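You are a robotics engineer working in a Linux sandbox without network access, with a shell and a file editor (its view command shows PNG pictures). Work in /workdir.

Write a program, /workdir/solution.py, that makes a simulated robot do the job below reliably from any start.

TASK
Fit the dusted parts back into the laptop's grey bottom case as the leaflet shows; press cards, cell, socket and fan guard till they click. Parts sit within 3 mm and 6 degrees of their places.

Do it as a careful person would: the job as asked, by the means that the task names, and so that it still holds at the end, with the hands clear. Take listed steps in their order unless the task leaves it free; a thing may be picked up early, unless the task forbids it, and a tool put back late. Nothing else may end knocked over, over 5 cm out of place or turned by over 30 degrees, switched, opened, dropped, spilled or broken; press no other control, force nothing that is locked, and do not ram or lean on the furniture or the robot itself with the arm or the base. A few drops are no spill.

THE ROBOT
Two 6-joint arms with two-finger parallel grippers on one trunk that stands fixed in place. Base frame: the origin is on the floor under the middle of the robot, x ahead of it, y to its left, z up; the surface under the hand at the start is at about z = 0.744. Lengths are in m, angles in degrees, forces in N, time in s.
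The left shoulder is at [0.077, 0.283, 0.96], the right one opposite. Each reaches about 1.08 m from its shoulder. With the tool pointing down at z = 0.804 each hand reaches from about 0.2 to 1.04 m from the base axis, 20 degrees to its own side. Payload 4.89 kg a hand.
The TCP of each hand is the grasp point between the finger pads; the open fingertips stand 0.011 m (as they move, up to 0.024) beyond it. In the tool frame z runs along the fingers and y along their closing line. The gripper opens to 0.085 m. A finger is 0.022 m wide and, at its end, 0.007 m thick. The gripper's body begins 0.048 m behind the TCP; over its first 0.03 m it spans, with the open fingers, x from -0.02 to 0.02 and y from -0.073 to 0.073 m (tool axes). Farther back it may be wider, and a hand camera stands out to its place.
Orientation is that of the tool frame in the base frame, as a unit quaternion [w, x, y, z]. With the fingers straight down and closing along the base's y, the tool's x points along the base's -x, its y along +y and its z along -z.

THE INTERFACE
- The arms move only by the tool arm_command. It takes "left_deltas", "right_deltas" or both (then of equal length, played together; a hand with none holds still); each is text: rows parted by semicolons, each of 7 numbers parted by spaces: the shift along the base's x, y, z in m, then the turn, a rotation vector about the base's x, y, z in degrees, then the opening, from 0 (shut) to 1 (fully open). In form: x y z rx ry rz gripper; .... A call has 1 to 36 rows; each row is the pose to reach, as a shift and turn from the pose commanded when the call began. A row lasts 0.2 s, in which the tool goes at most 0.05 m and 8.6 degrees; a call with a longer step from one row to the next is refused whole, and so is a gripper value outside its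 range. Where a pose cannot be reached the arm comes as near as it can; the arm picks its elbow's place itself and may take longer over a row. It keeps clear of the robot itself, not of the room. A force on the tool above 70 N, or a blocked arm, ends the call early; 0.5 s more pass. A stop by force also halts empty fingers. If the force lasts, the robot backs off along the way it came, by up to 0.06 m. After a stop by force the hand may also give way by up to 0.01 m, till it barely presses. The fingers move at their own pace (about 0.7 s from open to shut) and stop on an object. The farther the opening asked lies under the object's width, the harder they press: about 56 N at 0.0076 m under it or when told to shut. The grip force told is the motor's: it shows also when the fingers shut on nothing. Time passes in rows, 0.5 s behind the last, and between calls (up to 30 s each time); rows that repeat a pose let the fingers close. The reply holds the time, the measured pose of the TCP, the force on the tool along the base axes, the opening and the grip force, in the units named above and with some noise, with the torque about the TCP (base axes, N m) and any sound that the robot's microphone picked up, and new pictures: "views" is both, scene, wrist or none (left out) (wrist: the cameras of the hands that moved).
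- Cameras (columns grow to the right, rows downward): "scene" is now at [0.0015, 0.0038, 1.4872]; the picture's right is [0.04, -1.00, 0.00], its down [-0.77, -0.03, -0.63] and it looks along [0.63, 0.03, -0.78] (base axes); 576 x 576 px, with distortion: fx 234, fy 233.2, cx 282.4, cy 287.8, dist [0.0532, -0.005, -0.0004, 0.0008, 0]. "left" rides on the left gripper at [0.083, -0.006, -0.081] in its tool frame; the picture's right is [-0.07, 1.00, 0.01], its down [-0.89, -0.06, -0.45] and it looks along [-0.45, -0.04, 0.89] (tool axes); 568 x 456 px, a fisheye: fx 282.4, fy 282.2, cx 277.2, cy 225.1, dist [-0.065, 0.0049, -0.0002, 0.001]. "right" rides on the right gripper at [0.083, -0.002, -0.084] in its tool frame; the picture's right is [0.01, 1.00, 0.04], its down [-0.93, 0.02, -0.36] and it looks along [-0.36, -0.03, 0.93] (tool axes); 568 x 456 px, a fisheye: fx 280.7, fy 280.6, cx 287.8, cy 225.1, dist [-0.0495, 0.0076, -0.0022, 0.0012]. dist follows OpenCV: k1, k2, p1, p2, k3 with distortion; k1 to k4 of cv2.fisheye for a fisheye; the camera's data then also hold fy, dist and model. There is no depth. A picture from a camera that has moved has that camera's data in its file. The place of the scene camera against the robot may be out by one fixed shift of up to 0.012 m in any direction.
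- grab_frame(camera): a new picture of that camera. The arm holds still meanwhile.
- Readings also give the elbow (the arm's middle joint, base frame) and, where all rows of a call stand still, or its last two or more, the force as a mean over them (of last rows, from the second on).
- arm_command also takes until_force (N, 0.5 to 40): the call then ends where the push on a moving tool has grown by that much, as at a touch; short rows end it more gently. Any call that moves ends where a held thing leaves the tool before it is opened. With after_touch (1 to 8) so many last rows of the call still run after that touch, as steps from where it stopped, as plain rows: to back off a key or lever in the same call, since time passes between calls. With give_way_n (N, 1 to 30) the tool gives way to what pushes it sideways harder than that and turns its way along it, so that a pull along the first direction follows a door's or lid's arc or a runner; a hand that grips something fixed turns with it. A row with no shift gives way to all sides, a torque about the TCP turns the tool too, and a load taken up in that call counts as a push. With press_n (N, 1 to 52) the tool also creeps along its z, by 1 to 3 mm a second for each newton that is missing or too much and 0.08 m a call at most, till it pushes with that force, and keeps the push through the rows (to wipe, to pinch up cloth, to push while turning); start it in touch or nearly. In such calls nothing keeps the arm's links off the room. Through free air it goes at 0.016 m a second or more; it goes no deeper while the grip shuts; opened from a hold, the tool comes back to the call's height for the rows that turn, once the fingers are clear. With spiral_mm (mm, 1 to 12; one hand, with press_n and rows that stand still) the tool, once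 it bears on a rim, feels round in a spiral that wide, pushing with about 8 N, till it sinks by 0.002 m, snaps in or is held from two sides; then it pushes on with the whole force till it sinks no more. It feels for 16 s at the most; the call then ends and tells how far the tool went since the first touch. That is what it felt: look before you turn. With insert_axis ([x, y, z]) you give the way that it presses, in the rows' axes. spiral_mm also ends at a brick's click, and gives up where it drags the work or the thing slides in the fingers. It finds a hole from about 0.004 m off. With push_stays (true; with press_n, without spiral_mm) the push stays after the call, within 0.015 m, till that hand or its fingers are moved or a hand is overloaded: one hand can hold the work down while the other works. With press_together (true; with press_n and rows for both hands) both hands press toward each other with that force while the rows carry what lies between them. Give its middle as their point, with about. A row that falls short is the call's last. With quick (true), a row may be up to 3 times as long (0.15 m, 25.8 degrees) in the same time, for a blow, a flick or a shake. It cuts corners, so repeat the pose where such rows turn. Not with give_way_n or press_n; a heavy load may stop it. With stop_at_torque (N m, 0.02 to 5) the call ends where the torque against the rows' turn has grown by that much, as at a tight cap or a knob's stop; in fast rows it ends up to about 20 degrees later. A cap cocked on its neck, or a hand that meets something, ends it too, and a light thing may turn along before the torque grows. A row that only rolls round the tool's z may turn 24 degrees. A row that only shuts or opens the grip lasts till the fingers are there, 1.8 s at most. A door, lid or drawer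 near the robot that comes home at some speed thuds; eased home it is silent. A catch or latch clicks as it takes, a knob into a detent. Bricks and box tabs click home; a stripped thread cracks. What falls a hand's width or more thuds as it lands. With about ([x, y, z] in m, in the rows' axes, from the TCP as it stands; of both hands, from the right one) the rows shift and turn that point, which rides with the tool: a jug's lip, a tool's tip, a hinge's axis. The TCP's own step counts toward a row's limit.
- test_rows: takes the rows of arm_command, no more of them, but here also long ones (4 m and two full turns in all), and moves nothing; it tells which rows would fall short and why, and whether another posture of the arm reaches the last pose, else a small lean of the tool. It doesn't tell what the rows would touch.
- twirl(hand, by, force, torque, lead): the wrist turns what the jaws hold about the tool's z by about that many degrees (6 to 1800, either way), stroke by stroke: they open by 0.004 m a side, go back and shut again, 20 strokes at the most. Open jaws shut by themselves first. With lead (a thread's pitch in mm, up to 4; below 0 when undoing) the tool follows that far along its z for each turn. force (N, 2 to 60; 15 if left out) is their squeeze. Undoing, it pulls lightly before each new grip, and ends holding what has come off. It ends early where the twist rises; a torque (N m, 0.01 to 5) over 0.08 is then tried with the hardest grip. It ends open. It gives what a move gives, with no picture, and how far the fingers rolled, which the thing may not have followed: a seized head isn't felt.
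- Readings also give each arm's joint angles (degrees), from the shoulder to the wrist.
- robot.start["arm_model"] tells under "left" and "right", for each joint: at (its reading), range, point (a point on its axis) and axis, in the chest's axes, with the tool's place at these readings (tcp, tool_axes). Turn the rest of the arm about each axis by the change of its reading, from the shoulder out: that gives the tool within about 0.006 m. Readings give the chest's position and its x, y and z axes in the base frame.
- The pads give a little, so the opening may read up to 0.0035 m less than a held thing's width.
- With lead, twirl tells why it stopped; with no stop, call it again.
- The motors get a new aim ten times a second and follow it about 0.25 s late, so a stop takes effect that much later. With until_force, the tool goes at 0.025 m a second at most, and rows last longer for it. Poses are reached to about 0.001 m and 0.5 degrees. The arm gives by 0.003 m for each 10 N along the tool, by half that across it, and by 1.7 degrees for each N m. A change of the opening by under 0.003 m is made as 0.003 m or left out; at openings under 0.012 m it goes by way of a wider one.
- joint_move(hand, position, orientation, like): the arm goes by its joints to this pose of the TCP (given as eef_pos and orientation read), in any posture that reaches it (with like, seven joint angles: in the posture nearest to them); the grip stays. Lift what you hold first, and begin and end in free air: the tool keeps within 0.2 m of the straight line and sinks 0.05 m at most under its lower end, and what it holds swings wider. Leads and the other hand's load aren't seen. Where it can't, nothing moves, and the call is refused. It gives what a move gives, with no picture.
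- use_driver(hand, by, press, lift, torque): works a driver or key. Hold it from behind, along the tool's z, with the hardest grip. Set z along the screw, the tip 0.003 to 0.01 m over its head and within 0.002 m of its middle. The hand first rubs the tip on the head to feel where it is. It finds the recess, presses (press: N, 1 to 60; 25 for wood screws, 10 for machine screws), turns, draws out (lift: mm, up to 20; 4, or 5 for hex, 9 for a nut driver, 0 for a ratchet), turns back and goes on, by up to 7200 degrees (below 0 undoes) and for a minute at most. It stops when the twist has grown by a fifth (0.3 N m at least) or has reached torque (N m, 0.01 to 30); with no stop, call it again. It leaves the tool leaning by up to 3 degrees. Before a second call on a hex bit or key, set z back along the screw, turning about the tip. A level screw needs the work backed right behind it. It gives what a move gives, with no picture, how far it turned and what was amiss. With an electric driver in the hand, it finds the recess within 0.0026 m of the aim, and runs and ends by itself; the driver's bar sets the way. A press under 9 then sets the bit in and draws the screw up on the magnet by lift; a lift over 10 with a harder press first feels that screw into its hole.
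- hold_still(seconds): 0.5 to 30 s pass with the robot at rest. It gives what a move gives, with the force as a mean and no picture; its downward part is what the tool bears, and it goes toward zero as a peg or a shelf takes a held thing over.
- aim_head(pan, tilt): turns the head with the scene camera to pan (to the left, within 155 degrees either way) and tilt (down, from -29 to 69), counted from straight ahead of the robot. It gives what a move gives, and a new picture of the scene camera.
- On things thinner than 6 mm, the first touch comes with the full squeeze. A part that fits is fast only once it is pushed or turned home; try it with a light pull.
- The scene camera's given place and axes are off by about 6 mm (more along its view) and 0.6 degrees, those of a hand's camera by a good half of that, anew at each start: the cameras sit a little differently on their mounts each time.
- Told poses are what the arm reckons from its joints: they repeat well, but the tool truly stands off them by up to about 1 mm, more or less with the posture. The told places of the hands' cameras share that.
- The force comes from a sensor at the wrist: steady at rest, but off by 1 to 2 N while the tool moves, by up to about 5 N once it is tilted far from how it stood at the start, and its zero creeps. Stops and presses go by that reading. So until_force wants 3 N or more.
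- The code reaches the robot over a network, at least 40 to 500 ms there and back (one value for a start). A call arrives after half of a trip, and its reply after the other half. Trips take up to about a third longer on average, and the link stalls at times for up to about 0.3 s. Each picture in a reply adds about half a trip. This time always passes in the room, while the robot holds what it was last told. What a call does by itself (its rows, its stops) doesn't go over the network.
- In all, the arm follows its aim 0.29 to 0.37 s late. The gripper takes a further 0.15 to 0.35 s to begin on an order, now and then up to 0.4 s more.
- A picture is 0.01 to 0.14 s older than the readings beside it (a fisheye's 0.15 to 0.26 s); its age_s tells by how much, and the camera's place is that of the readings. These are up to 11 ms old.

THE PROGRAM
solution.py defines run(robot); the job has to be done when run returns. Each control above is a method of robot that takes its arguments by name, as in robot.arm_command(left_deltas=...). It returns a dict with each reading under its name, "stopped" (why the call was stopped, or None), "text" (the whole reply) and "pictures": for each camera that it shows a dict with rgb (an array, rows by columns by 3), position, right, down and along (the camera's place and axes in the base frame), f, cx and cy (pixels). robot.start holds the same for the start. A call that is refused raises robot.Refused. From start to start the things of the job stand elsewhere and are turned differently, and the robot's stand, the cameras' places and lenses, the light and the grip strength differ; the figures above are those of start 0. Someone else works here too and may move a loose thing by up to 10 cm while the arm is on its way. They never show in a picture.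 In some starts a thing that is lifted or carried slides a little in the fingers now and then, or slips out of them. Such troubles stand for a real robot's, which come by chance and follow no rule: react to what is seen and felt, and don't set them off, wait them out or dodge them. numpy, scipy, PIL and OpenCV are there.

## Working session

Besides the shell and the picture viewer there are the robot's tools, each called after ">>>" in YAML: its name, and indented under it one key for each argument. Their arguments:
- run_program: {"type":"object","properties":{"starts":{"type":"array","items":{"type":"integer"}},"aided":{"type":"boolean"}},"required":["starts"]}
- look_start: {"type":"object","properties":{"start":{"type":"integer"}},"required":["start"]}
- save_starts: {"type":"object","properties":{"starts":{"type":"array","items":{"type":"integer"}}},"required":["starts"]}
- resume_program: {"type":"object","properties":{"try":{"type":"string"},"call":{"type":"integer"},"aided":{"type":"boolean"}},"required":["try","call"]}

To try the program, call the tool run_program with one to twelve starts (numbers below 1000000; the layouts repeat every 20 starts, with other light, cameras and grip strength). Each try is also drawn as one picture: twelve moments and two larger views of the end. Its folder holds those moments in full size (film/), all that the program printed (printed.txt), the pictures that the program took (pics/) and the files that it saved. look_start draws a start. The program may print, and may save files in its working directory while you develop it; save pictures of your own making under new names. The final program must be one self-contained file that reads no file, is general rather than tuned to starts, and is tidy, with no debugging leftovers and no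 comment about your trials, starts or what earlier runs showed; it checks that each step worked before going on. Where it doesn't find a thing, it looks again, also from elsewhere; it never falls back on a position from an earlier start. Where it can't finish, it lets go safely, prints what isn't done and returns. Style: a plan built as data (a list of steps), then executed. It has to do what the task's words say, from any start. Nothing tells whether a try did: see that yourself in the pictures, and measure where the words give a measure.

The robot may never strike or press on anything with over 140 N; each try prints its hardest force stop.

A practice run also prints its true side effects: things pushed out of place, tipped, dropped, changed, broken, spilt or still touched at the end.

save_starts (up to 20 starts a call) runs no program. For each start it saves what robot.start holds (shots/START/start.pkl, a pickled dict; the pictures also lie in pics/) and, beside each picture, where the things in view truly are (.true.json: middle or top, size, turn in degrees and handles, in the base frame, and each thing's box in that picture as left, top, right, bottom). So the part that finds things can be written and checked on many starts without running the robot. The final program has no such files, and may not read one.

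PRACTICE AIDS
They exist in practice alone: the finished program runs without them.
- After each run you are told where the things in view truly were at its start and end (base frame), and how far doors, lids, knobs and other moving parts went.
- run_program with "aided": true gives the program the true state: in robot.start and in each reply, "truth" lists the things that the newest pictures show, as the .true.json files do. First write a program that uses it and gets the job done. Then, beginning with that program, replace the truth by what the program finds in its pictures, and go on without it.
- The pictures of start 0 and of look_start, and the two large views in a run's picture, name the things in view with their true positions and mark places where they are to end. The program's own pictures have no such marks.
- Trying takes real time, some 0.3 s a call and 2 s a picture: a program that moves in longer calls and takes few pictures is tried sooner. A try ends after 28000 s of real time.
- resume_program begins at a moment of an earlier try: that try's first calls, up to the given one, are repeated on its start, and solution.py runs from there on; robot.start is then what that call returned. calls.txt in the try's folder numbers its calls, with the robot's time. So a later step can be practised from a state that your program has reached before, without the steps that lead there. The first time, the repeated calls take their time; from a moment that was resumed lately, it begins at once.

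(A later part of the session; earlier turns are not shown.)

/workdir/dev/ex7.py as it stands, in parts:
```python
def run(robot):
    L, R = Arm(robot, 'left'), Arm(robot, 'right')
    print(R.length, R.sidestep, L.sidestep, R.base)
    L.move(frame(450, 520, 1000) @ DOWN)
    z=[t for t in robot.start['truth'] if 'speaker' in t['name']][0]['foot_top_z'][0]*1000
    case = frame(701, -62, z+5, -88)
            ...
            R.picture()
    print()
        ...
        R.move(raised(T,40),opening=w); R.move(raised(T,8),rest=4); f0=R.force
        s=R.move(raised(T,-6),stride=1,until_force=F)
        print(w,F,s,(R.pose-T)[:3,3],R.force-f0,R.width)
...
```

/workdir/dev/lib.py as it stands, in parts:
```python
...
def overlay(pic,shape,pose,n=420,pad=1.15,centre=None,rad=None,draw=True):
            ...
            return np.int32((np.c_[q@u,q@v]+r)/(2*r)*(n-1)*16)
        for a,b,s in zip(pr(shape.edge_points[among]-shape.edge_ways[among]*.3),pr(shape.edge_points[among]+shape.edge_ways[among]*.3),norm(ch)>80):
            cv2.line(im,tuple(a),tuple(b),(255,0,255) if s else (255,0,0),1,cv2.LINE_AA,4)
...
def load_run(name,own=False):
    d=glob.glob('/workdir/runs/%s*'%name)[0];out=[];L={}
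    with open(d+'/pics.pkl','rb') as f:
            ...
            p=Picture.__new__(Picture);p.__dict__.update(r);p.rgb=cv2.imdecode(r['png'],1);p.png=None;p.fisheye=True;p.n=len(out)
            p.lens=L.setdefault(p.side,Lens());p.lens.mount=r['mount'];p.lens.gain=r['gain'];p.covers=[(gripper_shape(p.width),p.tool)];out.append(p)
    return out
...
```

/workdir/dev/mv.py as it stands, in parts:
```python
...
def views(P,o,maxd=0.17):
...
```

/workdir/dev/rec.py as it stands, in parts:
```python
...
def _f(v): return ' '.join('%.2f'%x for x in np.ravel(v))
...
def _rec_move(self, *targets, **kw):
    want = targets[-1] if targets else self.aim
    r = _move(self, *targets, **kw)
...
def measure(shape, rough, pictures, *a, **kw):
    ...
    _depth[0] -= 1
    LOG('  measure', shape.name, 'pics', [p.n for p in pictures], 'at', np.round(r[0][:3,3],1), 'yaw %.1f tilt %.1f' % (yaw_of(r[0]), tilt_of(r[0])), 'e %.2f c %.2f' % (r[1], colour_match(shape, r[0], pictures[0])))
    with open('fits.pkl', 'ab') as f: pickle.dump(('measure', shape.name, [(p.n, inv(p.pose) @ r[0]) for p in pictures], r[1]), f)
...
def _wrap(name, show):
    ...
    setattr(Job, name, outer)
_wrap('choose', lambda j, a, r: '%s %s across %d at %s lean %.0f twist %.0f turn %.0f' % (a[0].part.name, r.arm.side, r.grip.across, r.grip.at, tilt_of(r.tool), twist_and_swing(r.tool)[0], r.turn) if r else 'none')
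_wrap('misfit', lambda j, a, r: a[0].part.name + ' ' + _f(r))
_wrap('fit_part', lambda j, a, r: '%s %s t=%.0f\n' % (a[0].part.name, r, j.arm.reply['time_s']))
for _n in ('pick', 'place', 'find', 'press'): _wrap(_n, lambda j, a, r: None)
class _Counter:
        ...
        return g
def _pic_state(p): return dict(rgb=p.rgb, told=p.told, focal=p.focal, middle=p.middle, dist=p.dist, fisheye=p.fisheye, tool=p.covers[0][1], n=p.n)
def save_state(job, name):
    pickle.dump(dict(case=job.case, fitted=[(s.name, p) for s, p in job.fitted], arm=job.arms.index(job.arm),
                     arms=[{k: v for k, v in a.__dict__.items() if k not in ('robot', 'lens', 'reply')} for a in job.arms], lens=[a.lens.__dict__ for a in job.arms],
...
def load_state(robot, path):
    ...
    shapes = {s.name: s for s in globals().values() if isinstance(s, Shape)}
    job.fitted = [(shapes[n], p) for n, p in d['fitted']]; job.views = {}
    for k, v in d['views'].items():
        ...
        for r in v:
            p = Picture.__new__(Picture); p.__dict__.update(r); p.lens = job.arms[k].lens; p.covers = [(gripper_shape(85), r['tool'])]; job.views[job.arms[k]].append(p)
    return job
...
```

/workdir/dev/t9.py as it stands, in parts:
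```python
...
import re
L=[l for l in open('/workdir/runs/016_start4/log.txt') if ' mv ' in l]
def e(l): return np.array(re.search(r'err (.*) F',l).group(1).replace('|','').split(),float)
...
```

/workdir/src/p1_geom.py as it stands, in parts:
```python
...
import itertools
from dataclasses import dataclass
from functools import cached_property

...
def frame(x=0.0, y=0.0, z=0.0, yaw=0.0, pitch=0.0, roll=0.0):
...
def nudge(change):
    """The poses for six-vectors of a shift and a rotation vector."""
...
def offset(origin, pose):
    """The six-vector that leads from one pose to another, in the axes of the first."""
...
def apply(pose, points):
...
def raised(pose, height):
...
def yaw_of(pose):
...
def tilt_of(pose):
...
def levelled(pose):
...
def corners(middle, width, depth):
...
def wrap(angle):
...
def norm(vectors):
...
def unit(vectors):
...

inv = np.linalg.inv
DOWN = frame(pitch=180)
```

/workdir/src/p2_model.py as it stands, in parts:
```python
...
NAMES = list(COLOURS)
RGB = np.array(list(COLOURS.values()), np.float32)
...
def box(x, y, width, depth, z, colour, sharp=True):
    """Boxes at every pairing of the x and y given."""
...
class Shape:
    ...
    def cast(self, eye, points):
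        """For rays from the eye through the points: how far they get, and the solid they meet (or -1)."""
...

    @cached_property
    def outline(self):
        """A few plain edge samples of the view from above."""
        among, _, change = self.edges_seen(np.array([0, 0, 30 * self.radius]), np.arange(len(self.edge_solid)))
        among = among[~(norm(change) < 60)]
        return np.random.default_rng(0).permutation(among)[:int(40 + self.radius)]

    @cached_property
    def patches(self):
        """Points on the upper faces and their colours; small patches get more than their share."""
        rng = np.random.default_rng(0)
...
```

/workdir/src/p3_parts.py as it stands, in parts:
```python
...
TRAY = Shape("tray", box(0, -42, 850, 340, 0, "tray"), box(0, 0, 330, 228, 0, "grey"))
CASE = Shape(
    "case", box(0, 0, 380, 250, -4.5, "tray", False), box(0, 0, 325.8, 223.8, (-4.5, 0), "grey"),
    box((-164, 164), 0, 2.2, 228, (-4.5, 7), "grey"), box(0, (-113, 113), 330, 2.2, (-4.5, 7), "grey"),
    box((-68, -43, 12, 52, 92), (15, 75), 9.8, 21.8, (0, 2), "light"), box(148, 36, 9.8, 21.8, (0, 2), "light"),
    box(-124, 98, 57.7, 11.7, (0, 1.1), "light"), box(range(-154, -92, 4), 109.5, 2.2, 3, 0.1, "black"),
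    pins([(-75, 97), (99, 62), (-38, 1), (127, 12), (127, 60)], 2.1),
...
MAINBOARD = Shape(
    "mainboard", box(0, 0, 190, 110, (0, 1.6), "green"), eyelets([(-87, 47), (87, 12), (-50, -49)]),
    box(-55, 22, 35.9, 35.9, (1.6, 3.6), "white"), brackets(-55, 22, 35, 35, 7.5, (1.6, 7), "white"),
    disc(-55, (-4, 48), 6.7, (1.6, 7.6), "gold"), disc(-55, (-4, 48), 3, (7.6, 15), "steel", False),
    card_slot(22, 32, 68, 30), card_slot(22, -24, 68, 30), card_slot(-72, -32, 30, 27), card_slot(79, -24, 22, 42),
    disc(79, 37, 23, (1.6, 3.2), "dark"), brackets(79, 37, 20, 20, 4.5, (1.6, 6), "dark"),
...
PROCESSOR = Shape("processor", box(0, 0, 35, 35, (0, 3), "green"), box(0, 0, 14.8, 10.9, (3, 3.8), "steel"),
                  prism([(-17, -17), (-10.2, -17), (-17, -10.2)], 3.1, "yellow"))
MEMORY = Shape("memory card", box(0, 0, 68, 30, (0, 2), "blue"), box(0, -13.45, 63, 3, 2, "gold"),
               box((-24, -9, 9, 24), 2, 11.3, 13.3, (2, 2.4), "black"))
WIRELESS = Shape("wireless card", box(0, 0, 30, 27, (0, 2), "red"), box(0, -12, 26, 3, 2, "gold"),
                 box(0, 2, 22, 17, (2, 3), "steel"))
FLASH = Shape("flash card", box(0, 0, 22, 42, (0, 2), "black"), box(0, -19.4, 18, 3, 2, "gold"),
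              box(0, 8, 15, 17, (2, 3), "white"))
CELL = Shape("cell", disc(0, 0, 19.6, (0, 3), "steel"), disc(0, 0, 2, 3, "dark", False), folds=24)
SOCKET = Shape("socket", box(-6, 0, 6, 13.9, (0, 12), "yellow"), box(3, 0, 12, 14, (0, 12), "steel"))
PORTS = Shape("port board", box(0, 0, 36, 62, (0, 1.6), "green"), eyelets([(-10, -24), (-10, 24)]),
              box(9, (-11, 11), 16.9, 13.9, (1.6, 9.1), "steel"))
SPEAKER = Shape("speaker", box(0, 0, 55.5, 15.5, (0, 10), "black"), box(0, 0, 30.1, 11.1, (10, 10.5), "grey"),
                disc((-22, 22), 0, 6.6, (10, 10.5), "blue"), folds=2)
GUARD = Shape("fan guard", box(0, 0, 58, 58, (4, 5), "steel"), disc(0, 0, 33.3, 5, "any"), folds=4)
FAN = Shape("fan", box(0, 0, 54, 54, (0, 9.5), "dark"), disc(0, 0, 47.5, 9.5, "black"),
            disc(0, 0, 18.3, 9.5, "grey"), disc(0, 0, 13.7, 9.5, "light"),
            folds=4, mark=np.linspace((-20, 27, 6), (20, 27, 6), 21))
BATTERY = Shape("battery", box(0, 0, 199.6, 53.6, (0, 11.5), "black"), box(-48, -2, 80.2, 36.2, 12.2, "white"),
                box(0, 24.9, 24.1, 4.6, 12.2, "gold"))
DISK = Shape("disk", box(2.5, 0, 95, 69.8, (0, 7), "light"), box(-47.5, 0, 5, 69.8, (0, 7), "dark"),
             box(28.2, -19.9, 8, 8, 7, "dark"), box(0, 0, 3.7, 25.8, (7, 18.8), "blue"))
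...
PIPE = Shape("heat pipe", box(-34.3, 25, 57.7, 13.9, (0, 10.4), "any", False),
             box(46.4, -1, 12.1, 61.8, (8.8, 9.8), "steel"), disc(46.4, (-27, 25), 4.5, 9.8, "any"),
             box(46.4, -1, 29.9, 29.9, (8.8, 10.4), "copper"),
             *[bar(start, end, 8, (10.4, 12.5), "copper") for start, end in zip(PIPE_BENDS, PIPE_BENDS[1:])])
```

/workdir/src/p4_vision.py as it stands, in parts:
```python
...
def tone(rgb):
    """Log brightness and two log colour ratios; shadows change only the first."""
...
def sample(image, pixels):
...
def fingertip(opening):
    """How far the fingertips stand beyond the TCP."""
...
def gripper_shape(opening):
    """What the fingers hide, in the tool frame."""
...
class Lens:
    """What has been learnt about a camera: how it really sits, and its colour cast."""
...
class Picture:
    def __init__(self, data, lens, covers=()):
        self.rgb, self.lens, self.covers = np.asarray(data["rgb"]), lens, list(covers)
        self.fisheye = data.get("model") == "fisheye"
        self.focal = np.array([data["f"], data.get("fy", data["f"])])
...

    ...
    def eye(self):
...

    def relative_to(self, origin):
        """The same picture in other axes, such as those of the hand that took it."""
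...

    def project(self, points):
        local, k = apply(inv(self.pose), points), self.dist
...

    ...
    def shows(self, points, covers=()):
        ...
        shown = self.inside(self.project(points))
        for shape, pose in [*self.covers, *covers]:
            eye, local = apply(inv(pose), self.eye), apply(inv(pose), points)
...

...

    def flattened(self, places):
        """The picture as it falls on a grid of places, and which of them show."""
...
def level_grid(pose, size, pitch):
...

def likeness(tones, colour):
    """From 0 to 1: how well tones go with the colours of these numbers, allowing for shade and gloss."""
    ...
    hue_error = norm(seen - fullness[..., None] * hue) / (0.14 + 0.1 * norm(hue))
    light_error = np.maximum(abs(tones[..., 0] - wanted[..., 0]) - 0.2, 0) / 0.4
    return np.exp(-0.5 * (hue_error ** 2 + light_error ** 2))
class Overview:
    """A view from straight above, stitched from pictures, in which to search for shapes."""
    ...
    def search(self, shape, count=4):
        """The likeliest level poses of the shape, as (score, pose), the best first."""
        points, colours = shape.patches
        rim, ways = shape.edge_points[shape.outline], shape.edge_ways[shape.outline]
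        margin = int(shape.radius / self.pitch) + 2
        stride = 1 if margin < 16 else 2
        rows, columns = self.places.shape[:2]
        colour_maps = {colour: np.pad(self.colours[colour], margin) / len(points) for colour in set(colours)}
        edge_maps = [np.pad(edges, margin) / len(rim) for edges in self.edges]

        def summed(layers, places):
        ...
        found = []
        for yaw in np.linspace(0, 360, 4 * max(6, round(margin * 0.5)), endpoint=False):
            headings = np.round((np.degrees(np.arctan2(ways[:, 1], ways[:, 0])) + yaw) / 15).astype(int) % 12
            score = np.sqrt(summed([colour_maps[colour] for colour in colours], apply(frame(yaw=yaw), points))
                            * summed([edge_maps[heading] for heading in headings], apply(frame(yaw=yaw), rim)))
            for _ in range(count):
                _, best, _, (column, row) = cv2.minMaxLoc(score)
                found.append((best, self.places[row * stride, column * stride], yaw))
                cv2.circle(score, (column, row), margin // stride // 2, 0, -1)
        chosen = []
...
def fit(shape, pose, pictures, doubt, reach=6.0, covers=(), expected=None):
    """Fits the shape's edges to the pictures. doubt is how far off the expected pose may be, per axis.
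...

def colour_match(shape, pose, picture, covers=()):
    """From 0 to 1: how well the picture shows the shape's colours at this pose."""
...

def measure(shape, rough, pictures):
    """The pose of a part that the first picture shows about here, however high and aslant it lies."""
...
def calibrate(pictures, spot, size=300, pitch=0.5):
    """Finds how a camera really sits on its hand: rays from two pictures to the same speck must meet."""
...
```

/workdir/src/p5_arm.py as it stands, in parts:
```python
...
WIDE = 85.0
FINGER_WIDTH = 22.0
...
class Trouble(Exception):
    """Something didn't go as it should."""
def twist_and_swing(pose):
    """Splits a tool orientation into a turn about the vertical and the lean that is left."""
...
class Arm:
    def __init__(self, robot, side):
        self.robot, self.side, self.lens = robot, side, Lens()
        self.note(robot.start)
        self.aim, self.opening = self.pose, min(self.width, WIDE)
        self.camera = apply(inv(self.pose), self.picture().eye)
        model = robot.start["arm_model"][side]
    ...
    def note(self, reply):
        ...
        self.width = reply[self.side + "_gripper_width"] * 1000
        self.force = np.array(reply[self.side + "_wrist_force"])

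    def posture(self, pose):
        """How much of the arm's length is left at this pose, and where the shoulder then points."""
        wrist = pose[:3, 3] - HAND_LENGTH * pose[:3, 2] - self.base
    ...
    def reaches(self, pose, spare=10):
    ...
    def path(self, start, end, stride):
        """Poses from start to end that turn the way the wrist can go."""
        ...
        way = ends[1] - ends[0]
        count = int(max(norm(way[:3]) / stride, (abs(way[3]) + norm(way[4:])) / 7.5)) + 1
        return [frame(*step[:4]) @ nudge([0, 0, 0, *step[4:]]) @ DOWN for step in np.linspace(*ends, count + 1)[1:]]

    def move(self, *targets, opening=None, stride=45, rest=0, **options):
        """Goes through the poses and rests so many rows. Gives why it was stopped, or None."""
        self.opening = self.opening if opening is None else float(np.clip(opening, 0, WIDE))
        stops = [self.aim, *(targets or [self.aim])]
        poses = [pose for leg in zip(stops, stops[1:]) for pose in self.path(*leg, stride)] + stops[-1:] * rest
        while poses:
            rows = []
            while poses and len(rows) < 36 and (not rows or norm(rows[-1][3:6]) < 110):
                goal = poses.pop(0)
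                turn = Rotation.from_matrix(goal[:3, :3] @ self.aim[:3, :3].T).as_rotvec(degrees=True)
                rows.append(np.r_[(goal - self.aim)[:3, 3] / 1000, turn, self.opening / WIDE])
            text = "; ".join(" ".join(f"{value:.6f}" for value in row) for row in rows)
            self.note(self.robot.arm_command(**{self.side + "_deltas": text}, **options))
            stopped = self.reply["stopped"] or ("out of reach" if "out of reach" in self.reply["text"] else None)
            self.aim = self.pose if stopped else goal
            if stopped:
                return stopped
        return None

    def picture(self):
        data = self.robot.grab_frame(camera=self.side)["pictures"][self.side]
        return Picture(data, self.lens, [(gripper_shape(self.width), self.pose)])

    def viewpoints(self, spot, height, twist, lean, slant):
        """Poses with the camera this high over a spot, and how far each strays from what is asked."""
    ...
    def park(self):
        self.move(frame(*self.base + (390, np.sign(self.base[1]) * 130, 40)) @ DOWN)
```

View /workdir/v/a.png

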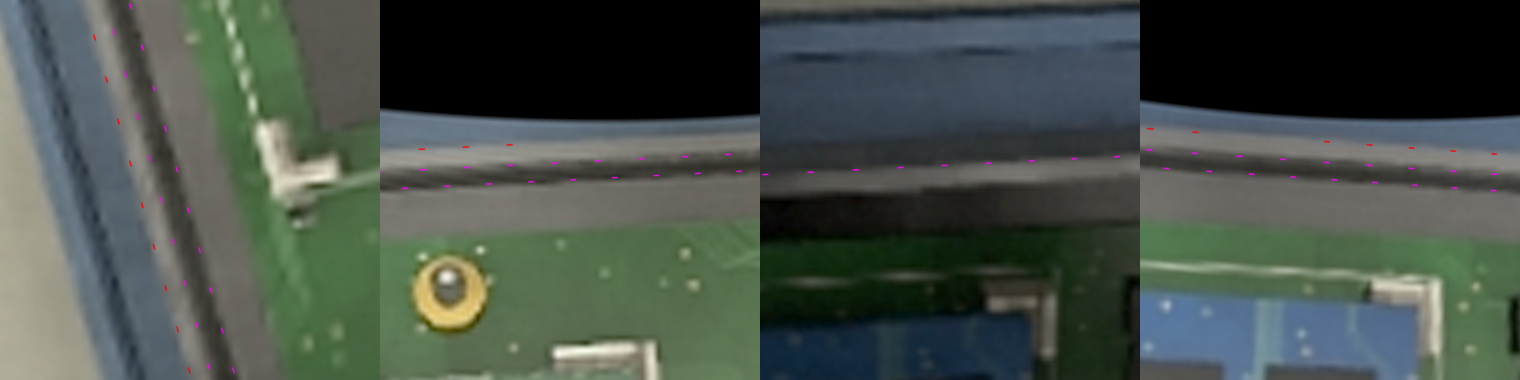

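```bash
cd /workdir/src && python - <<'E'
s=open('p3_parts.py').read()
s=s.replace("box(0, 0, 380, 250, -4.5","box(0, 0, 400, 300, -4.5").replace("21.8, (0, 2),","21.8, (0, 2.1),")
open('p3_parts.py','w').write(s)

s=open('p2_model.py').read()
s=s.rstrip()+'''

    @cached_property
    def surround(self):
        """Points on a ring just outside the shape."""
        ring = corners((*(self.low + self.high) / 2, 0), *self.high - self.low + 9)
        return np.linspace(ring, np.roll(ring, 1, 0), 5, endpoint=False).reshape(-1, 3)


'''
open('p2_model.py','w').write(s)

s=open('p4_vision.py').read()
s=s.replace('''    def __init__(self, data, lens, covers=()):
        self.rgb, self.lens, self.covers = np.asarray(data["rgb"]), lens, list(covers)
''','''    """hand is the pose of the tool that carries the camera; riders are the (shape, pose on the tool) in front of it."""

    def __init__(self, data, lens, hand=None, riders=()):
        self.rgb, self.lens, self.hand, self.riders = np.asarray(data["rgb"]), lens, hand, list(riders)
''')
i=s.index("    def relative_to");j=s.index("    def project")
s=s[:i]+'''    def in_tool_frame(self):
        other = copy.copy(self)
        other.told, other.hand = inv(self.hand) @ self.told, np.eye(4)
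        return other

'''+s[j:]
s=s.replace("for shape, pose in [*self.covers, *covers]:","for shape, pose in [*((shape, self.hand @ pose) for shape, pose in self.riders), *covers]:")
s=s.replace('''    def flattened(self''','''    def tones(self, points):
        return tone(sample(self.image, self.project(points)[None])[0])

    def flattened(self''')
s=s.replace('''def likeness(tones, colour):''','''def likeness(tones, colour, shade=0.25):''').replace("wanted[..., 0]) - 0.2, 0)","wanted[..., 0]) - shade, 0)")
s=s.replace('''        margin = int(shape.radius / self.pitch) + 2
        stride = 1 if margin < 16 else 2
''','''        margin, span = int(norm(shape.surround).max() / self.pitch) + 2, shape.radius / self.pitch
        stride = 1 if span < 14 else 2
''').replace("round(margin * 0.5)","round(span / 2 + 1)").replace("margin // stride // 2, 0, -1)","int(span / stride / 2) + 1, 0, -1)")
s=s.replace('''        edge_maps = [np.pad''','''        tray_maps = [np.pad(self.colours[NAMES.index("tray")], margin) / len(shape.surround)] * len(shape.surround)
        edge_maps = [np.pad''')
s=s.replace('''apply(frame(yaw=yaw), rim)))
''','''apply(frame(yaw=yaw), rim)))
            score *= 0.8 + 0.2 * summed(tray_maps, apply(frame(yaw=yaw), shape.surround))
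''').replace('''"""The likeliest level poses of the shape, as (score, pose), the best first."""''','''"""The likeliest level poses of the shape, as (score, pose), the best first. Bare tray round it counts in favour."""''')
i=s.index("def colour_match");j=s.index("def measure")
s=s[:i]+'''def colour_match(shape, pose, pictures):
    """From 0 to 1: how well the pictures show all of the shape's colours at this pose."""
    points, colours = apply(pose, shape.patches[0]), shape.patches[1]
    matches = []
    for picture in pictures:
        tones = picture.tones(points)
        tones[:, 0] -= np.clip(np.median((tones - tone(RGB)[colours])[:, 0]), -0.6, 0.3)
        matches.append(likeness(tones, colours))
    kinds, counts = np.unique(colours, return_counts=True)
    best = [np.mean(np.array(matches)[:, colours == kind], 1).max() for kind in kinds]
    return float(np.exp(np.average(np.log(np.maximum(best, 0.02)), weights=counts + counts.mean())))


'''+s[j:]
open('p4_vision.py','w').write(s)

s=open('p5_arm.py').read()
s=s.replace("self.aim, self.opening = self.pose, min(self.width, WIDE)","self.opening = min(self.width, WIDE)")
s=s.replace('''        self.robot, self.side, self.lens = robot, side, Lens()
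''','''        self.robot, self.side, self.lens = robot, side, Lens()
        self.floor = None       # the height of the case's floor, as this arm reckons it
        self.clicked = False
''')
s=s.replace('''_wrist_force"])
''','''_wrist_force"])
        self.holding = reply[self.side + "_finger_force"] > 8 and self.width > 1
        self.clicked |= any(sound in str(reply.get("heard")) for sound in ("snap", "click"))
''')
i=s.index("    def move(");j=s.index("    def picture")
s=s[:i]+'''    def move(self, *targets, opening=None, stride=45, rest=0, **options):
        """Goes through the poses and rests so many rows. Gives why it was stopped, or None.

        The rows count from the measured pose, so each move makes up for the error that the last one left.
        """
        self.opening = self.opening if opening is None else float(np.clip(opening, 0, WIDE))
        origin = self.pose
        stops = [origin, *(targets or [origin])]
        poses = [pose for leg in zip(stops, stops[1:]) for pose in self.path(*leg, stride)] + stops[-1:] * rest
        while poses:
            rows = []
            while poses and len(rows) < 36 and (not rows or norm(rows[-1][3:6]) < 150):
                goal = poses.pop(0)
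                turn = Rotation.from_matrix(goal[:3, :3] @ origin[:3, :3].T).as_rotvec(degrees=True)
                rows.append(np.r_[(goal - origin)[:3, 3] / 1000, turn, self.opening / WIDE])
            text = "; ".join(" ".join(f"{value:.6f}" for value in row) for row in rows)
            self.note(self.robot.arm_command(**{self.side + "_deltas": text}, **options))
            if self.reply["stopped"]:
                return self.reply["stopped"]
            origin = goal
        return None

'''+s[j:]
s=s.replace("Picture(data, self.lens, [(gripper_shape(self.width), self.pose)])","Picture(data, self.lens, self.pose, [(gripper_shape(self.width), np.eye(4))])")
s=s.replace("(abs(way[3]) + norm(way[4:])) / 7.5","np.hypot(way[3], 1.2 * norm(way[4:])) / 7.8")
s=s.replace('''        self.move(frame(*self.base + (390, np.sign(self.base[1]) * 130, 40)) @ DOWN)''','''        rest = frame(*self.base + (390, np.sign(self.base[1]) * 130, 40), np.clip(twist_and_swing(self.pose)[0], -100, 100))
        self.move(raised(self.pose, 15), rest @ DOWN)''')
open('p5_arm.py','w').write(s)
E
cat > p6_plan.py <<'E'
# -------------------------------------------------------------------------------------------- plan

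@dataclass(frozen=True)
class Grip:
    """Two faces of a part that the fingers can pinch, or a place to press on, in the part's axes."""
    at: tuple               # the middle between the faces' upper edges
    across: float           # the heading of the closing line
    width: float = 0.0
    bite: float = 0.0       # how far the fingertips go below the upper edges
    play: float = 0.0       # how far the fingers may go along the faces
    cost: float = 0.0

    def tool(self, lean=0, flip=0, slide=0.0, cant=0):
        """The tool's pose. It leans about the closing line and cants across it; flip moves the camera round."""
        angle = np.radians(abs(lean))
        along, rise = FINGER_WIDTH / 2 * np.cos(angle), FINGER_WIDTH / 2 * np.sin(angle)
        depth = self.bite + min(rise, self.bite / 4)
        overhang = max(0.0, along - 0.4 * depth / (np.tan(angle) + 1e-9))
        return (frame(*self.at, self.across - 90, 0, cant) @ frame(slide + np.sign(lean) * overhang, 0, rise - depth, 0, -lean)
                @ frame(yaw=flip) @ DOWN @ frame(z=-fingertip(self.width)))


@dataclass(frozen=True)
class Step:
    part: Shape
    host: Shape
    seat: tuple             # where the part's origin belongs on the host
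    grips: tuple
    press: tuple = ()       # where to press it till it clicks
    drop: float = 2.5       # how high over its seat it may be let go


def both_ways(at, width=0.0):
    return Grip(at, 0, width), Grip(at, 90, width)


MEMORY_GRIPS = Grip((0, 0, 2), 90, 30, 4, play=14), Grip((0, 0, 2), 0, 68, 4.3, play=4, cost=6)
SPEAKER_GRIPS = Grip((0, 0, 10), 0, 56, 4.5, play=4), Grip((0, 0, 10), 90, 16, 4, play=16, cost=15)
PLAN = [
    Step(MAINBOARD, CASE, (12, 50, 2.1), (Grip((-32, -30, 12.4), 90, 26, 7.5), Grip((-32, -30, 12.4), 0, 18, 5, cost=8))),
    Step(PROCESSOR, MAINBOARD, (-55, 22, 3.6), (Grip((0, 0, 3), 0, 35, 4, play=6),), drop=7),
    Step(FAN, CASE, (-124, 52, 0.5), (Grip((0, 0, 9.5), 90, 54, 5.5, play=6), Grip((0, 0, 9.5), 0, 54, 4.5, play=6, cost=4))),
    Step(GUARD, CASE, (-124, 52, 6.5), (Grip((0, 0, 5), 90, 58, 4.5, play=6), Grip((0, 0, 5), 0, 58, 4, play=6, cost=4)),
         both_ways((0, 0, 5), 38), drop=3),
    Step(PIPE, MAINBOARD, (-101.4, 23, -1), (Grip((46.4, -1, 9.8), 90, 62, 5, play=5), Grip((-20, 25, 10.4), 90, 14, 4, play=5, cost=5))),
    Step(MEMORY, MAINBOARD, (22, 32, 3.6), MEMORY_GRIPS, both_ways((0, 0, 2.4)), drop=7),
    Step(MEMORY, MAINBOARD, (22, -24, 3.6), MEMORY_GRIPS, both_ways((0, 0, 2.4)), drop=7),
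    Step(CELL, MAINBOARD, (79, 37, 3.2), (Grip((0, 0, 3), 0, 20, 4), Grip((0, 0, 3), 90, 20, 4)), both_ways((0, 0, 3)), drop=7),
    Step(FLASH, MAINBOARD, (79, -24, 3.6), (Grip((0, 0, 2), 0, 22, 4, play=4), Grip((0, 0, 2), 90, 42, 4, play=3, cost=6)),
         both_ways((0, 0, 3)), drop=7),
    Step(WIRELESS, MAINBOARD, (-72, -32, 3.6), (Grip((0, 0, 2), 0, 30, 4, play=5), Grip((0, 0, 2), 90, 27, 4, play=5, cost=5)),
         both_ways((0, 0, 3)), drop=7),
    Step(SOCKET, CASE, (141, 93, 0), (Grip((0, 0, 12), 0, 18, 5.5), Grip((0, 0, 12), 90, 14, 5.5, cost=8)),
         both_ways((0, 0, 12)), drop=3),
    Step(PORTS, CASE, (137, 36, 2.1), (Grip((9, 0, 9.1), 90, 36, 5.5), Grip((9, 0, 9.1), 0, 17, 5, cost=5))),
    Step(DISK, CASE, (105, -50, 0), (Grip((0, 0, 18.8), 0, 4, 8),)),
    Step(BATTERY, CASE, (-54, -49, 0), (Grip((0, 0, 11.5), 90, 54, 6, play=40),)),
    Step(SPEAKER, CASE, (-112, -97, 0), SPEAKER_GRIPS),
    Step(SPEAKER, CASE, (112, -99, 0), SPEAKER_GRIPS),
]


E
cat > p7_job.py <<'E'
# --------------------------------------------------------------------------------------------- job

ATTEMPTS = 6
CLEARANCE = 32.0                # the height over the case's floor at which things are carried
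FINGER_GAP = 8.0                # how much wider than a part the fingers open
STOPOVER = (-20, -52, 2)        # a free place in the case, to take a new grip on a part
CALIBRATION_VIEWS = [(40, 22, 250, 0), (120, -8, 230, -70), (120, 22, 290, -40), (40, -8, 290, -80),
                     (-40, 22, 220, -70), (-120, -8, 290, -40), (-120, 22, 230, -40), (-40, -8, 250, 0)]
SIDE_VIEWS = [(65, 0, 0), (40, 45, 0), (40, -45, 0), (0, 55, 0), (0, -55, 0), (-45, 0, 0)]
FEELERS = [(0, 0)] + [(np.cos(angle), np.sin(angle)) for angle in np.radians([0, 120, 240, 60, 180, 300])]


@dataclass
class Hold:
    """One way for an arm to hold a part."""
    arm: Arm
    grip: Grip
    lean: float
    flip: float
    slide: float
    cant: float     # only while the part lies; the fingers then turn it square to them
    turn: float     # which of a symmetric part's like turns is meant

    @cached_property
    def taking(self):
        return frame(yaw=self.turn) @ self.grip.tool(self.lean, self.flip, self.slide, self.cant)

    @cached_property
    def carrying(self):
        return self.grip.tool(self.lean, self.flip, self.slide)


class Job:
    def __init__(self, robot):
        self.robot = robot
        self.arms = [Arm(robot, "left"), Arm(robot, "right")]
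        self.arm = self.arms[0]
        self.case = None
        self.views = {}
        self.done = []

    # Moving about

    def use(self, arm):
        if arm is not self.arm:
            self.arm.park()
            self.arm = arm
            self.case[2, 3] = arm.floor or self.case[2, 3]

    def intrusion(self, points):
        """How far the points reach into the room that the leaflet may take behind the case."""
        _, back, up = apply(inv(self.case), points).T
        return max(0.0, np.max(back - 145 - 0.55 * up))

    def aloft(self, pose, hull, least=0.0):
        return raised(pose, max(least, self.case[2, 3] + CLEARANCE - apply(pose, hull)[:, 2].min()))

    def travel(self, target, hull, **options):
        """Takes the hand to a pose, over the parts and in front of the leaflet."""
        arm, poses = self.arm, []
        ends = self.aloft(arm.pose, hull), self.aloft(target, hull)
        route = arm.path(*ends, 0.9 * options.get("stride", 45))
        allowances = np.linspace(*(self.intrusion(apply(end, hull)) for end in ends), len(route) + 1)
        for pose, allowed in zip(route[:-1], allowances[1:]):
            pose = frame(*self.case[:3, 1] * min(0, allowed - self.intrusion(apply(pose, hull)))) @ self.aloft(pose, hull)
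            inward = unit((arm.base - pose[:3, 3]) * (1, 1, 0))
            poses.append(frame(*inward * max(0, 5 - arm.posture(pose)[0]) * 1.2) @ pose)
        stopped = arm.move(ends[0], *poses, ends[1], target, **options)
        if stopped or norm(offset(target, arm.pose)) > 12:
            raise Trouble(stopped or "the arm didn't get there")

    def look(self, spot, height, turn=None, lean=0, slant=10):
        """A picture from this high over a spot. At turn 0 the camera is on the robot's side of the hand."""
        arm, hull = self.arm, self.arm.hull(WIDE)
        twist = twist_and_swing(arm.pose)[0] if turn is None else yaw_of(self.case) + 90 + turn
        options = [(stray + 3 * self.intrusion(apply(pose, hull)), pose)
                   for pose, stray in arm.viewpoints(spot, height, twist, lean, slant) if arm.reaches(pose, 15)]
        if not options:
            raise Trouble(f"the {arm.side} camera can't get there")
        self.travel(cheapest(options), hull, opening=WIDE, rest=3)
        return arm.picture()

    def approach(self, goal, hull, **options):
        """Ends above the goal, with one picture from there and one from beside it."""
        over, pictures = self.aloft(goal, hull, 18), []
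        sides = [frame(*apply(frame(yaw=twist_and_swing(over)[0]), shift)) @ over for shift in SIDE_VIEWS]
        beside = min(sides, key=lambda pose: self.intrusion(apply(pose, hull)) + 1e3 * (not self.arm.reaches(pose, 6)))
        for pose in (beside, over):
            self.travel(pose, hull, rest=3, **options)
            pictures.append(self.arm.picture())
        return pictures

    # Finding things

    def nominal(self, step):
        """Where the part belongs, by what is known of the case."""
        return self.case @ (frame(*PLAN[0].seat) if step.host is MAINBOARD else np.eye(4)) @ frame(*step.seat)

    def seat(self, step, pictures, covers=()):
        """Where the part belongs, by pictures of its host. The case may have slid since it was last seen."""
        known = self.nominal(step) @ inv(frame(*step.seat))
        covers = [*covers, *((other.part, self.nominal(other)) for other in self.done if other.part is not step.host)]
        doubt = 3, 3, 0.1, 0.02, 0.02, 1.5
        seen, score, _ = fit(step.host, known, pictures, doubt, 8, covers)
        if score < 0.45:
            seen, score, _ = max((fit(step.host, known @ frame(x, y), pictures, doubt, 10, covers)
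                                  for x, y in itertools.product((0, -7, 7), repeat=2)), key=lambda result: result[1])
        if score < 0.3:
            raise Trouble(f"the {step.host.name} isn't where it was")
        x, y, _, _, _, turn = offset(self.case, seen @ inv(known) @ self.case)
        self.case = self.case @ frame(x, y, 0, turn)
        return seen @ frame(*step.seat)

    def survey(self, arm, wider=0):
        self.use(arm)
        side = -np.sign(arm.base[1])
        self.views[arm] = [self.look(apply(self.case, (side * x, y, 0)), 230, 0, slant=5)
                           for x, y in ((80, 50), (80, -150 - wider), (330 + wider, -150 - wider), (330 + wider, 50))]
        return self.views[arm]

    def prepare(self):
        """Finds the case, and learns how each hand's camera sits."""
        scene = Picture(self.robot.start["pictures"]["scene"], Lens())
        self.case = Overview([scene], frame(800, 0, 752, -90), (1500, 800), 6).search(TRAY)[0][1]
        for arm in self.arms[::-1]:
            side = -np.sign(arm.base[1])
            pictures = self.survey(arm) + [self.look(apply(self.case, (side * x, y, 10)), 160, turn, lean, 10 + lean)
                                           for turn, lean, x, y in CALIBRATION_VIEWS]
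            calibrate(pictures, apply(self.case, (side * 250, -40, 10)), 340, 0.55)
            grey = np.median(pictures[0].flattened(level_grid(self.case, 150, 4))[0], (0, 1))
            arm.lens.gain = np.float32(grey.mean() / grey)
            self.find_case(pictures[:2])

    def find_case(self, pictures):
        """Measures the case, then touches its floor to tie the camera's heights to the fingertips."""
        arm = self.arm
        found = Overview(pictures, self.case, (480, 380), 2).search(CASE)
        rough = next((pose for _, pose in found if abs(wrap(yaw_of(pose) - yaw_of(self.case))) < 30), self.case)
        self.case, score, _ = max((fit(CASE, raised(rough, height), pictures, (5, 5, 8, 0.02, 0.02, 2), 10)
                                   for height in range(-20, 21, 8)), key=lambda result: result[1])
        if score < 0.35:
            raise Trouble("the case isn't to be seen")
        touch = Grip((-20, -55, 0), 0, 30).tool()
        pictures = pictures[:1] + self.approach(self.case @ touch, arm.hull(30), opening=30)
        self.case = levelled(fit(CASE, self.case, pictures, (3, 3, 3, 0.02, 0.02, 1))[0])
        arm.move(raised(self.case @ touch, 5))
        if arm.move(raised(self.case @ touch, -4), stride=0.8, until_force=3):
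            error = np.clip((arm.pose - self.case @ touch)[2, 3], -2, 2)
            arm.lens.mount = frame(*pictures[-1].told[2, :3] * error) @ arm.lens.mount
            self.case = raised(self.case, error)
        arm.floor = self.case[2, 3]

    def sightings(self, step, overview, count):
        """The likeliest poses of the part, other than where something else is already fitted."""
        taken = [self.nominal(other) for other in self.done if other.seat[:2] != step.seat[:2]]
        return [pose for _, pose in overview.search(step.part, count + 4)
                if all(norm((pose - place)[:2, 3]) > 10 for place in taken)][:count]

    def inspect(self, step, rough):
        """Takes a close look for the part round this pose. Gives its exact pose and a picture, or None."""
        part, spot = step.part, np.r_[rough[:2, 3], self.case[2, 3] + 6]
        self.use(min(self.arms, key=lambda arm: norm(arm.base - spot) - 150 * (arm is self.arm)))
        pictures = [self.look(spot, 130 + 0.7 * part.radius, slant=slant) for slant in (3, 28)]
        overview = Overview(pictures, frame(*spot), 2 * part.radius + 130, np.clip(part.radius / 35, 0.8, 2))
        found = []
        for rough in self.sightings(step, overview, 3):
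            pose, edges, _ = measure(part, rough, pictures)
            if pose[2, 3] > self.case[2, 3] - 14:
                found.append((edges * np.sqrt(colour_match(part, pose, pictures)), pose))
        score, pose = max(found, key=lambda entry: entry[0], default=(0, None))
        if score < np.interp(part.radius, (10, 12, 45, 65), (0.68, 0.56, 0.52, 0.42)):
            return None
        return (pose if part.mark is None else self.way_round(part, pose)), pictures[0]

    def way_round(self, part, pose):
        """Looks at the part's sides from two opposite corners for its mark."""
        corner = (yaw_of(pose) - yaw_of(self.case)) % 90
        pictures = [self.look(pose[:3, 3], 140, corner + turn, slant=42) for turn in (45, -135)]

        def lightness(option):
            points = apply(option, part.mark)
            picture = max(pictures, key=lambda picture: unit(picture.eye - points.mean(0)) @ option[:3, 1])
            return np.percentile(picture.tones(points)[:, 0], 30)

        return max((pose @ frame(yaw=360 * n / part.folds) for n in range(part.folds)), key=lightness)

    def places_to_look(self, step, last_seen):
        if last_seen is not None:
            yield last_seen
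        for wider in (None, 0, 90):
            if wider is not None:
                for arm in sorted(self.arms, key=lambda arm: arm is not self.arm):
                    self.survey(arm, wider)
            bench = Overview(sum(self.views.values(), []), self.case @ frame(0, -40, 6), (1140, 570), 1.5)
            yield from self.sightings(step, bench, 2 if wider is None else 4)

    def find(self, step, last_seen):
        for rough in self.places_to_look(step, last_seen):
            found = self.inspect(step, rough)
            if found:
                return found
        raise Trouble("it isn't to be seen")

    # Handling a part

    def crowding(self, part, pose, hold, picture):
        """The share of the fingertips' room that doesn't show as bare tray, if the part lies on the tray."""
        def bare(points):
            return likeness(picture.tones(apply(pose, points)), NAMES.index("tray"), shade=0.9) > 0.55

        width = hold.grip.width
        tips = apply(hold.taking, [(x, side * (width / 2 + out), fingertip(width))
                                   for x in range(-12, 13, 4) for out in (1.5, 4, 8, 12) for side in (-1, 1)])
        beside = part.cast(apply(inv(pose), picture.eye), tips)[1] < 0
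        depth = np.clip((hold.grip.at[2] - tips[:, 2] - 1.5) / 2, 0.05, 1)
        return np.mean(beside * depth * ~bare(tips)) * (bare(part.surround).mean() > 0.4)

    def choose(self, step, pose, picture, failed):
        """The best way to hold the part, both where it lies and where it belongs; None if there is none."""
        part, seat, best, lowest = step.part, self.nominal(step), None, np.inf
        turns = range(0, 360, 360 // min(part.folds, 8)) if part.mark is None else [0]
        ways = [(grip.cost + abs(lean) + 6 * abs(cant) + 4 * abs(share) + sum(
            10 + 10 * (hold.slide == share * grip.play) for hold in failed if hold.grip is grip), grip, lean, share * grip.play, cant)
                for grip in step.grips for lean in range(-32, 33, 4) for cant in (0, -3, 3, -6, 6)
                for share in ((0, -0.5, 0.5, -1, 1) if grip.play else (0,))]
        for least, grip, lean, slide, cant in sorted(ways, key=lambda way: way[0]):
            for arm, flip, turn in itertools.product(self.arms, (0, 180), turns) if least < lowest else ():
                hold = Hold(arm, grip, lean, flip, slide, cant, turn)
                ends = pose @ hold.taking, seat @ hold.carrying
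                if all(arm.reaches(raised(end, 30), 7) and apply(end, arm.camera)[2] > self.case[2, 3] + 60 for end in ends):
                    cost = (least + 3 * (arm is not self.arm) + 60 * np.sqrt(self.crowding(part, pose, hold, picture))
                            + (len(arm.path(arm.pose, ends[0], 45)) + len(arm.path(*ends, 45))) / 8
                            + sum(self.intrusion(apply(end, arm.hull(grip.width))) for end in ends) / 3)
                    if cost < lowest:
                        best, lowest = hold, cost
        return best

    def pick(self, step, pose, hold, deeper):
        """Grips the part and lifts it. Gives its pose on the tool."""
        arm, width = hold.arm, hold.grip.width
        self.use(arm)
        pictures = self.approach(pose @ hold.taking, arm.hull(width + FINGER_GAP), opening=width + FINGER_GAP)
        pose, score, _ = fit(step.part, pose, pictures, (1.5, 1.5, 1, 1, 1, 3), 7)
        if score < 0.5:
            raise Trouble("it has been moved")
        goal = pose @ raised(hold.taking, -deeper)
        arm.move(pose @ raised(hold.taking, 14))
        if arm.move(goal, stride=3, until_force=4) and (arm.pose - goal)[2, 3] > 1.2 + deeper:
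            raise Trouble("something is in the fingers' way")
        arm.move(opening=width - 7)
        if not (arm.holding and -3.6 < arm.width - width < 1.5):
            raise Trouble("the fingers missed it")
        error = offset(pose @ hold.taking, arm.pose) * (1, 0, 1, 0, 1, 0)
        if arm.move(raised(arm.pose, 15), stride=5) or not arm.holding:
            raise Trouble("it didn't come up")
        return inv(hold.carrying @ nudge(error))

    def in_hand(self, part, hold, held, pictures):
        """The part's pose on the tool. It may have slid or swung between the fingers."""
        pictures = [picture.in_tool_frame() for picture in pictures]
        doubt = (0.2, 1.5, 0.2, 2, 0.7, 0.7) if hold.grip.across == 0 else (1.5, 0.2, 0.2, 0.7, 2, 0.7)
        doubt = doubt if part.radius < 60 else (3, 3, 3, 4, 4, 3)
        pose, score, count = fit(part, held, pictures, doubt, 8)
        if score < 0.5:
            tip = frame(z=fingertip(hold.grip.width))
            slips = [tip @ frame(x, 0, z, 0, swing) @ inv(tip) for x in (0, -4, 4) for z in (0, 2) for swing in (0, -10, 10)]
            other = max((fit(part, slip @ held, pictures, doubt, 8) for slip in slips), key=lambda result: result[1])
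            pose, score, count = other if other[1] > score + 0.12 else (pose, score, count)
        if score < 0.33 and count > 50:
            raise Trouble("it has shifted in the fingers")
        return pose

    def place(self, step, hold, held):
        """Sets the part into its seat, feeling round for it where it comes down on a pin or bracket."""
        arm, part = hold.arm, step.part
        for feelers in (FEELERS[:1], FEELERS, FEELERS, FEELERS[:1]):
            hull = np.vstack([arm.hull(hold.grip.width), apply(held, part.hull)])
            pictures = self.approach(self.nominal(step) @ inv(held), hull, stride=35)
            held = self.in_hand(part, hold, held, pictures)
            for picture in pictures:
                picture.riders.append((part, held))
            goal = self.seat(step, pictures) @ inv(held)
            for shift in feelers:
                arm.move(frame(*shift, 10) @ goal, stride=8)
                arm.move(frame(*shift, -3) @ goal, stride=1.3, until_force=4)
                if (arm.pose - goal)[2, 3] < step.drop or not arm.holding:
                    return
                arm.move(raised(arm.pose, 4))

    def let_go(self):
        """Opens the fingers only once what they hold is borne by something, and lifts the hand clear."""
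        arm = self.arm
        if arm.holding and not arm.reply["stopped"]:
            arm.move(raised(arm.pose, self.case[2, 3] - arm.pose[2, 3]), stride=2.5, until_force=4)
        arm.move(opening=arm.width + 4)
        arm.move(raised(arm.pose, 18), stride=6)

    def misfit(self, step, tool):
        """Looks at the part in its seat. Gives its pose, and how far it is off sideways, in turn and in height."""
        part, expected = step.part, self.nominal(step)
        pictures = self.approach(expected @ tool, self.arm.hull(WIDE), opening=WIDE)
        seat = self.seat(step, pictures, [(part, expected)])
        pose, score, _ = fit(part, seat, pictures, (3, 3, 3, 4, 4, 4), 7)
        if score < 0.5:
            pose, score, _ = measure(part, seat, pictures)
        if score < 0.42:
            raise Trouble("it isn't in its seat")
        off = offset(seat, pose)
        return pose, norm(off[:2]), abs(off[5]) * (part.folds < 8), apply(inv(seat) @ pose, part.hull)[:, 2].max()

    def press(self, step, pose):
        """Pushes down on the part, harder bit by bit, till it clicks."""
        options = [(abs(lean) + 8 * (arm is not self.arm) + len(arm.path(arm.pose, pose @ grip.tool(lean, flip), 1e3)) / 8,
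                    (arm, grip, grip.tool(lean, flip)))
                   for arm, grip, flip, lean in itertools.product(self.arms, step.press, (0, 180), range(-20, 21, 4))
                   if arm.reaches(raised(pose @ grip.tool(lean, flip), 30), 7)]
        if not options:
            raise Trouble("it is too far to press")
        arm, grip, tool = cheapest(options)
        self.use(arm)
        goal = levelled(pose) @ tool
        self.travel(raised(goal, 6), arm.hull(grip.width), opening=grip.width, rest=2)
        arm.move(raised(goal, -3), stride=2, until_force=4)
        start, pushed = arm.pose, np.zeros(3)
        while not arm.clicked and arm.force[2] < 52 and pushed[2] > -36:
            push = np.r_[np.clip(arm.force[:2] * 0.15, -1, 1), -3]
            pushed += push
            if arm.move(frame(*push) @ arm.pose):
                break
        arm.move(frame(*-pushed) @ arm.pose, frame(*-pushed) @ raised(arm.pose, 12), stride=8)
        return tool

    def fit_part(self, step):
        """Carries out one step of the plan. Tells whether it is done."""
        failed, last_seen = [], None
        for _ in range(ATTEMPTS):
            try:
                pose, picture = self.find(step, last_seen)
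                last_seen, leg = pose, step
                hold = self.choose(step, pose, picture, failed)
                if hold is None:
                    leg = replace(step, host=CASE, seat=STOPOVER, drop=30)
                    hold = self.choose(leg, pose, picture, failed)
                if hold is None:
                    raise Trouble("it is out of reach")
                failed.append(hold)
                held = self.pick(step, pose, hold, min(0.6 * (len(failed) - 1), 1.2))
                failed.pop()
                for arm in self.arms:
                    arm.clicked = False
                try:
                    self.place(leg, hold, held)
                finally:
                    last_seen = hold.arm.pose @ held
                self.let_go()
                if leg is step:
                    self.finish(step, hold.carrying)
                    self.done.append(step)
                    return True
            except Trouble as trouble:
                print(f"{step.part.name}: {trouble}")
                self.let_go()
        return False

    def finish(self, step, tool):
        """Checks the part in its seat, and presses it home if it is one that clicks."""
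        pose, aside, turned, high = self.misfit(step, tool)
        if step.press and aside < 3 and turned < 6 and high < 6:
            pose, aside, turned, high = self.misfit(step, self.press(step, pose))
            if not any(arm.clicked for arm in self.arms):
                raise Trouble("it didn't click")
        if aside > 2.2 or turned > 4.5 or high > 2.4:
            raise Trouble("it doesn't sit right")


def run(robot):
    job = Job(robot)
    job.prepare()
    for step in PLAN:
        if not job.fit_part(step) and step.part is MAINBOARD:
            break
    job.arm.park()
E
python - <<'E'
s=open('/workdir/src/p1_geom.py').read()
s=s.replace("import dataclass\n","import dataclass, replace\n").replace('''inv = np.linalg.inv''','''def cheapest(options):
    return min(options, key=lambda option: option[0])[1]


inv = np.linalg.inv''')
open('/workdir/src/p1_geom.py','w').write(s)
s=open('/workdir/dev/lib.py').read()
s=s.replace("p.covers=[(gripper_shape(p.width),p.tool)]","p.hand=p.tool;p.riders=[(gripper_shape(p.width),np.eye(4))]").replace("norm(ch)>80","norm(ch)>55")
open('/workdir/dev/lib.py','w').write(s)
s=open('/workdir/dev/rec.py').read()
s=s.replace("else self.aim","else self.pose").replace("tool=p.covers[0][1]","hand=p.hand").replace("p.covers = [(gripper_shape(85), r['tool'])]","p.riders = [(gripper_shape(85), np.eye(4))]")
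s=s.replace("fitted=[(s.name, p) for s, p in job.fitted]","done=[PLAN.index(s) for s in job.done]").replace("job.fitted = [(shapes[n], p) for n, p in d['fitted']]","job.done = [PLAN[k] for k in d['done']]")
s=s.replace("colour_match(shape, r[0], pictures[0])","colour_match(shape, r[0], pictures)")
s=s.replace("'%s %s across %d at %s lean %.0f twist %.0f turn %.0f' % (a[0].part.name, r.arm.side, r.grip.across, r.grip.at, tilt_of(r.tool), twist_and_swing(r.tool)[0], r.turn)","'%s w%d lean %d flip %d slide %.0f cant %d' % (r.arm.side[0], r.grip.width, r.lean, r.flip, r.slide, r.cant)")
s=s.replace("lambda j, a, r: a[0].part.name + ' ' + _f(r))","lambda j, a, r: _f(r[1:]))")
s=s.replace("for _n in ('pick', 'place', 'find', 'press')","_wrap('find_case', lambda j, a, r: 'floor %.2f mount %s' % (j.arm.floor, _f(offset(np.eye(4), j.arm.lens.mount))))\nfor _n in ('pick', 'place', 'find', 'finish')")
s+='''_prepare = Job.prepare
def _prepare_saving(self):
    _prepare(self)
    if isinstance(self.robot, _Counter): save_state(self, 'p')
Job.prepare = _prepare_saving
_run = run
def run(robot): _run(_Counter(robot))
'''
open('/workdir/dev/rec.py','w').write(s)
E
cd ../dev; cat > lg.py <<'E'
import sys,re,glob,numpy as np
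# lg.py RUN [part ...] : one compact line per part
for d in sorted(glob.glob('/workdir/runs/%s*'%sys.argv[1])):
  print('==',d.split('/')[-1])
  for b in open(d+'/log.txt').read().split(' STATE'):
    m=re.search(r'FIT_PART (.*) (True|False)',b);name=m.group(1) if m else 'x'
    if len(sys.argv)>2 and not any(a in name or (a=='bad' and 'TROUBLE' in b) for a in sys.argv[2:]): continue
    o=[];best=None;pressing=False
    for l in b.split('\n')[1:]:
        if l.startswith('  measure'):
            e,c=map(float,re.search(r' e (\S+) c (\S+)',l).groups());n=re.search(r'\[(\d+),',l).group(1)
            if best and best[0]==n: best[1].append(e*c**.5);o.pop()
            else: best=(n,[e*c**.5])
            o.append('see#%s '%n+'/'.join('%d'%(100*v) for v in sorted(best[1])[::-1][:2]))
        elif l.startswith('  fit'):
            w=l.split()[1];v=np.array(re.search(r'moved (.*) score',l).group(1).split(),float);sc=float(re.search(r'score (\S+)',l).group(1));n=re.search(r'\[(\d+),',l).group(1)
            big=abs(v[:3]).max()>.9 or abs(v[3:]).max()>2.5
            if w=='misfit' or big or sc<.55: o.append('%s#%s'%(w[:4],n)+'(%.1f %.1f %.1f%s)'%(*v[:3],' r%.0f,%.0f,%.0f'%tuple(v[3:]) if abs(v[3:]).max()>2 else '')+('s%d'%(sc*100) if sc<.6 else ''))
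            state=w
        elif 'CHOOSE' in l: o.append(re.sub(r' (lean|slide|cant) -?0| flip \d+','',l[8:]))
        elif ' mv ' in l:
            e=np.array(re.search(r'err (.*) \|',l).group(1).split(),float);F=np.array(re.search(r'F \[(.*?)\]',l).group(1).split(),float)
            if 'until_force' in l:
                if state=='seat': o.append('v%.1f'%(e[2]-3))
                elif state=='find_case': o.append('touch%.1f'%(e[2]-4))
                elif 'STOP' in l and state=='pick': o.append('BLOCK%.1f'%e[2])
            if 'heard' in l: o.append(re.search(r"heard': '(.*?)'",l).group(1)+'@%.0f/%.0f'%(F[2],np.hypot(*F[:2])))
            if 'stopped' in l: o.append('!'+l[l.index('):')+2:][:28])
        elif 'TROUBLE' in l: o.append('**'+l[9:50]+'**')
        elif 'FIND_CASE' in l: o.append(l[11:23])
        elif 'FIT_PART' in l: o.append(l.split()[-1]+(' FAILED' if 'False' in l else ''))
    if o: print(name[:7],':',' '.join(o))
E
./mk.sh rec.py; python -c "import sys;sys.path.insert(0,'/workdir');import solution"
```

```text
(no output)
```

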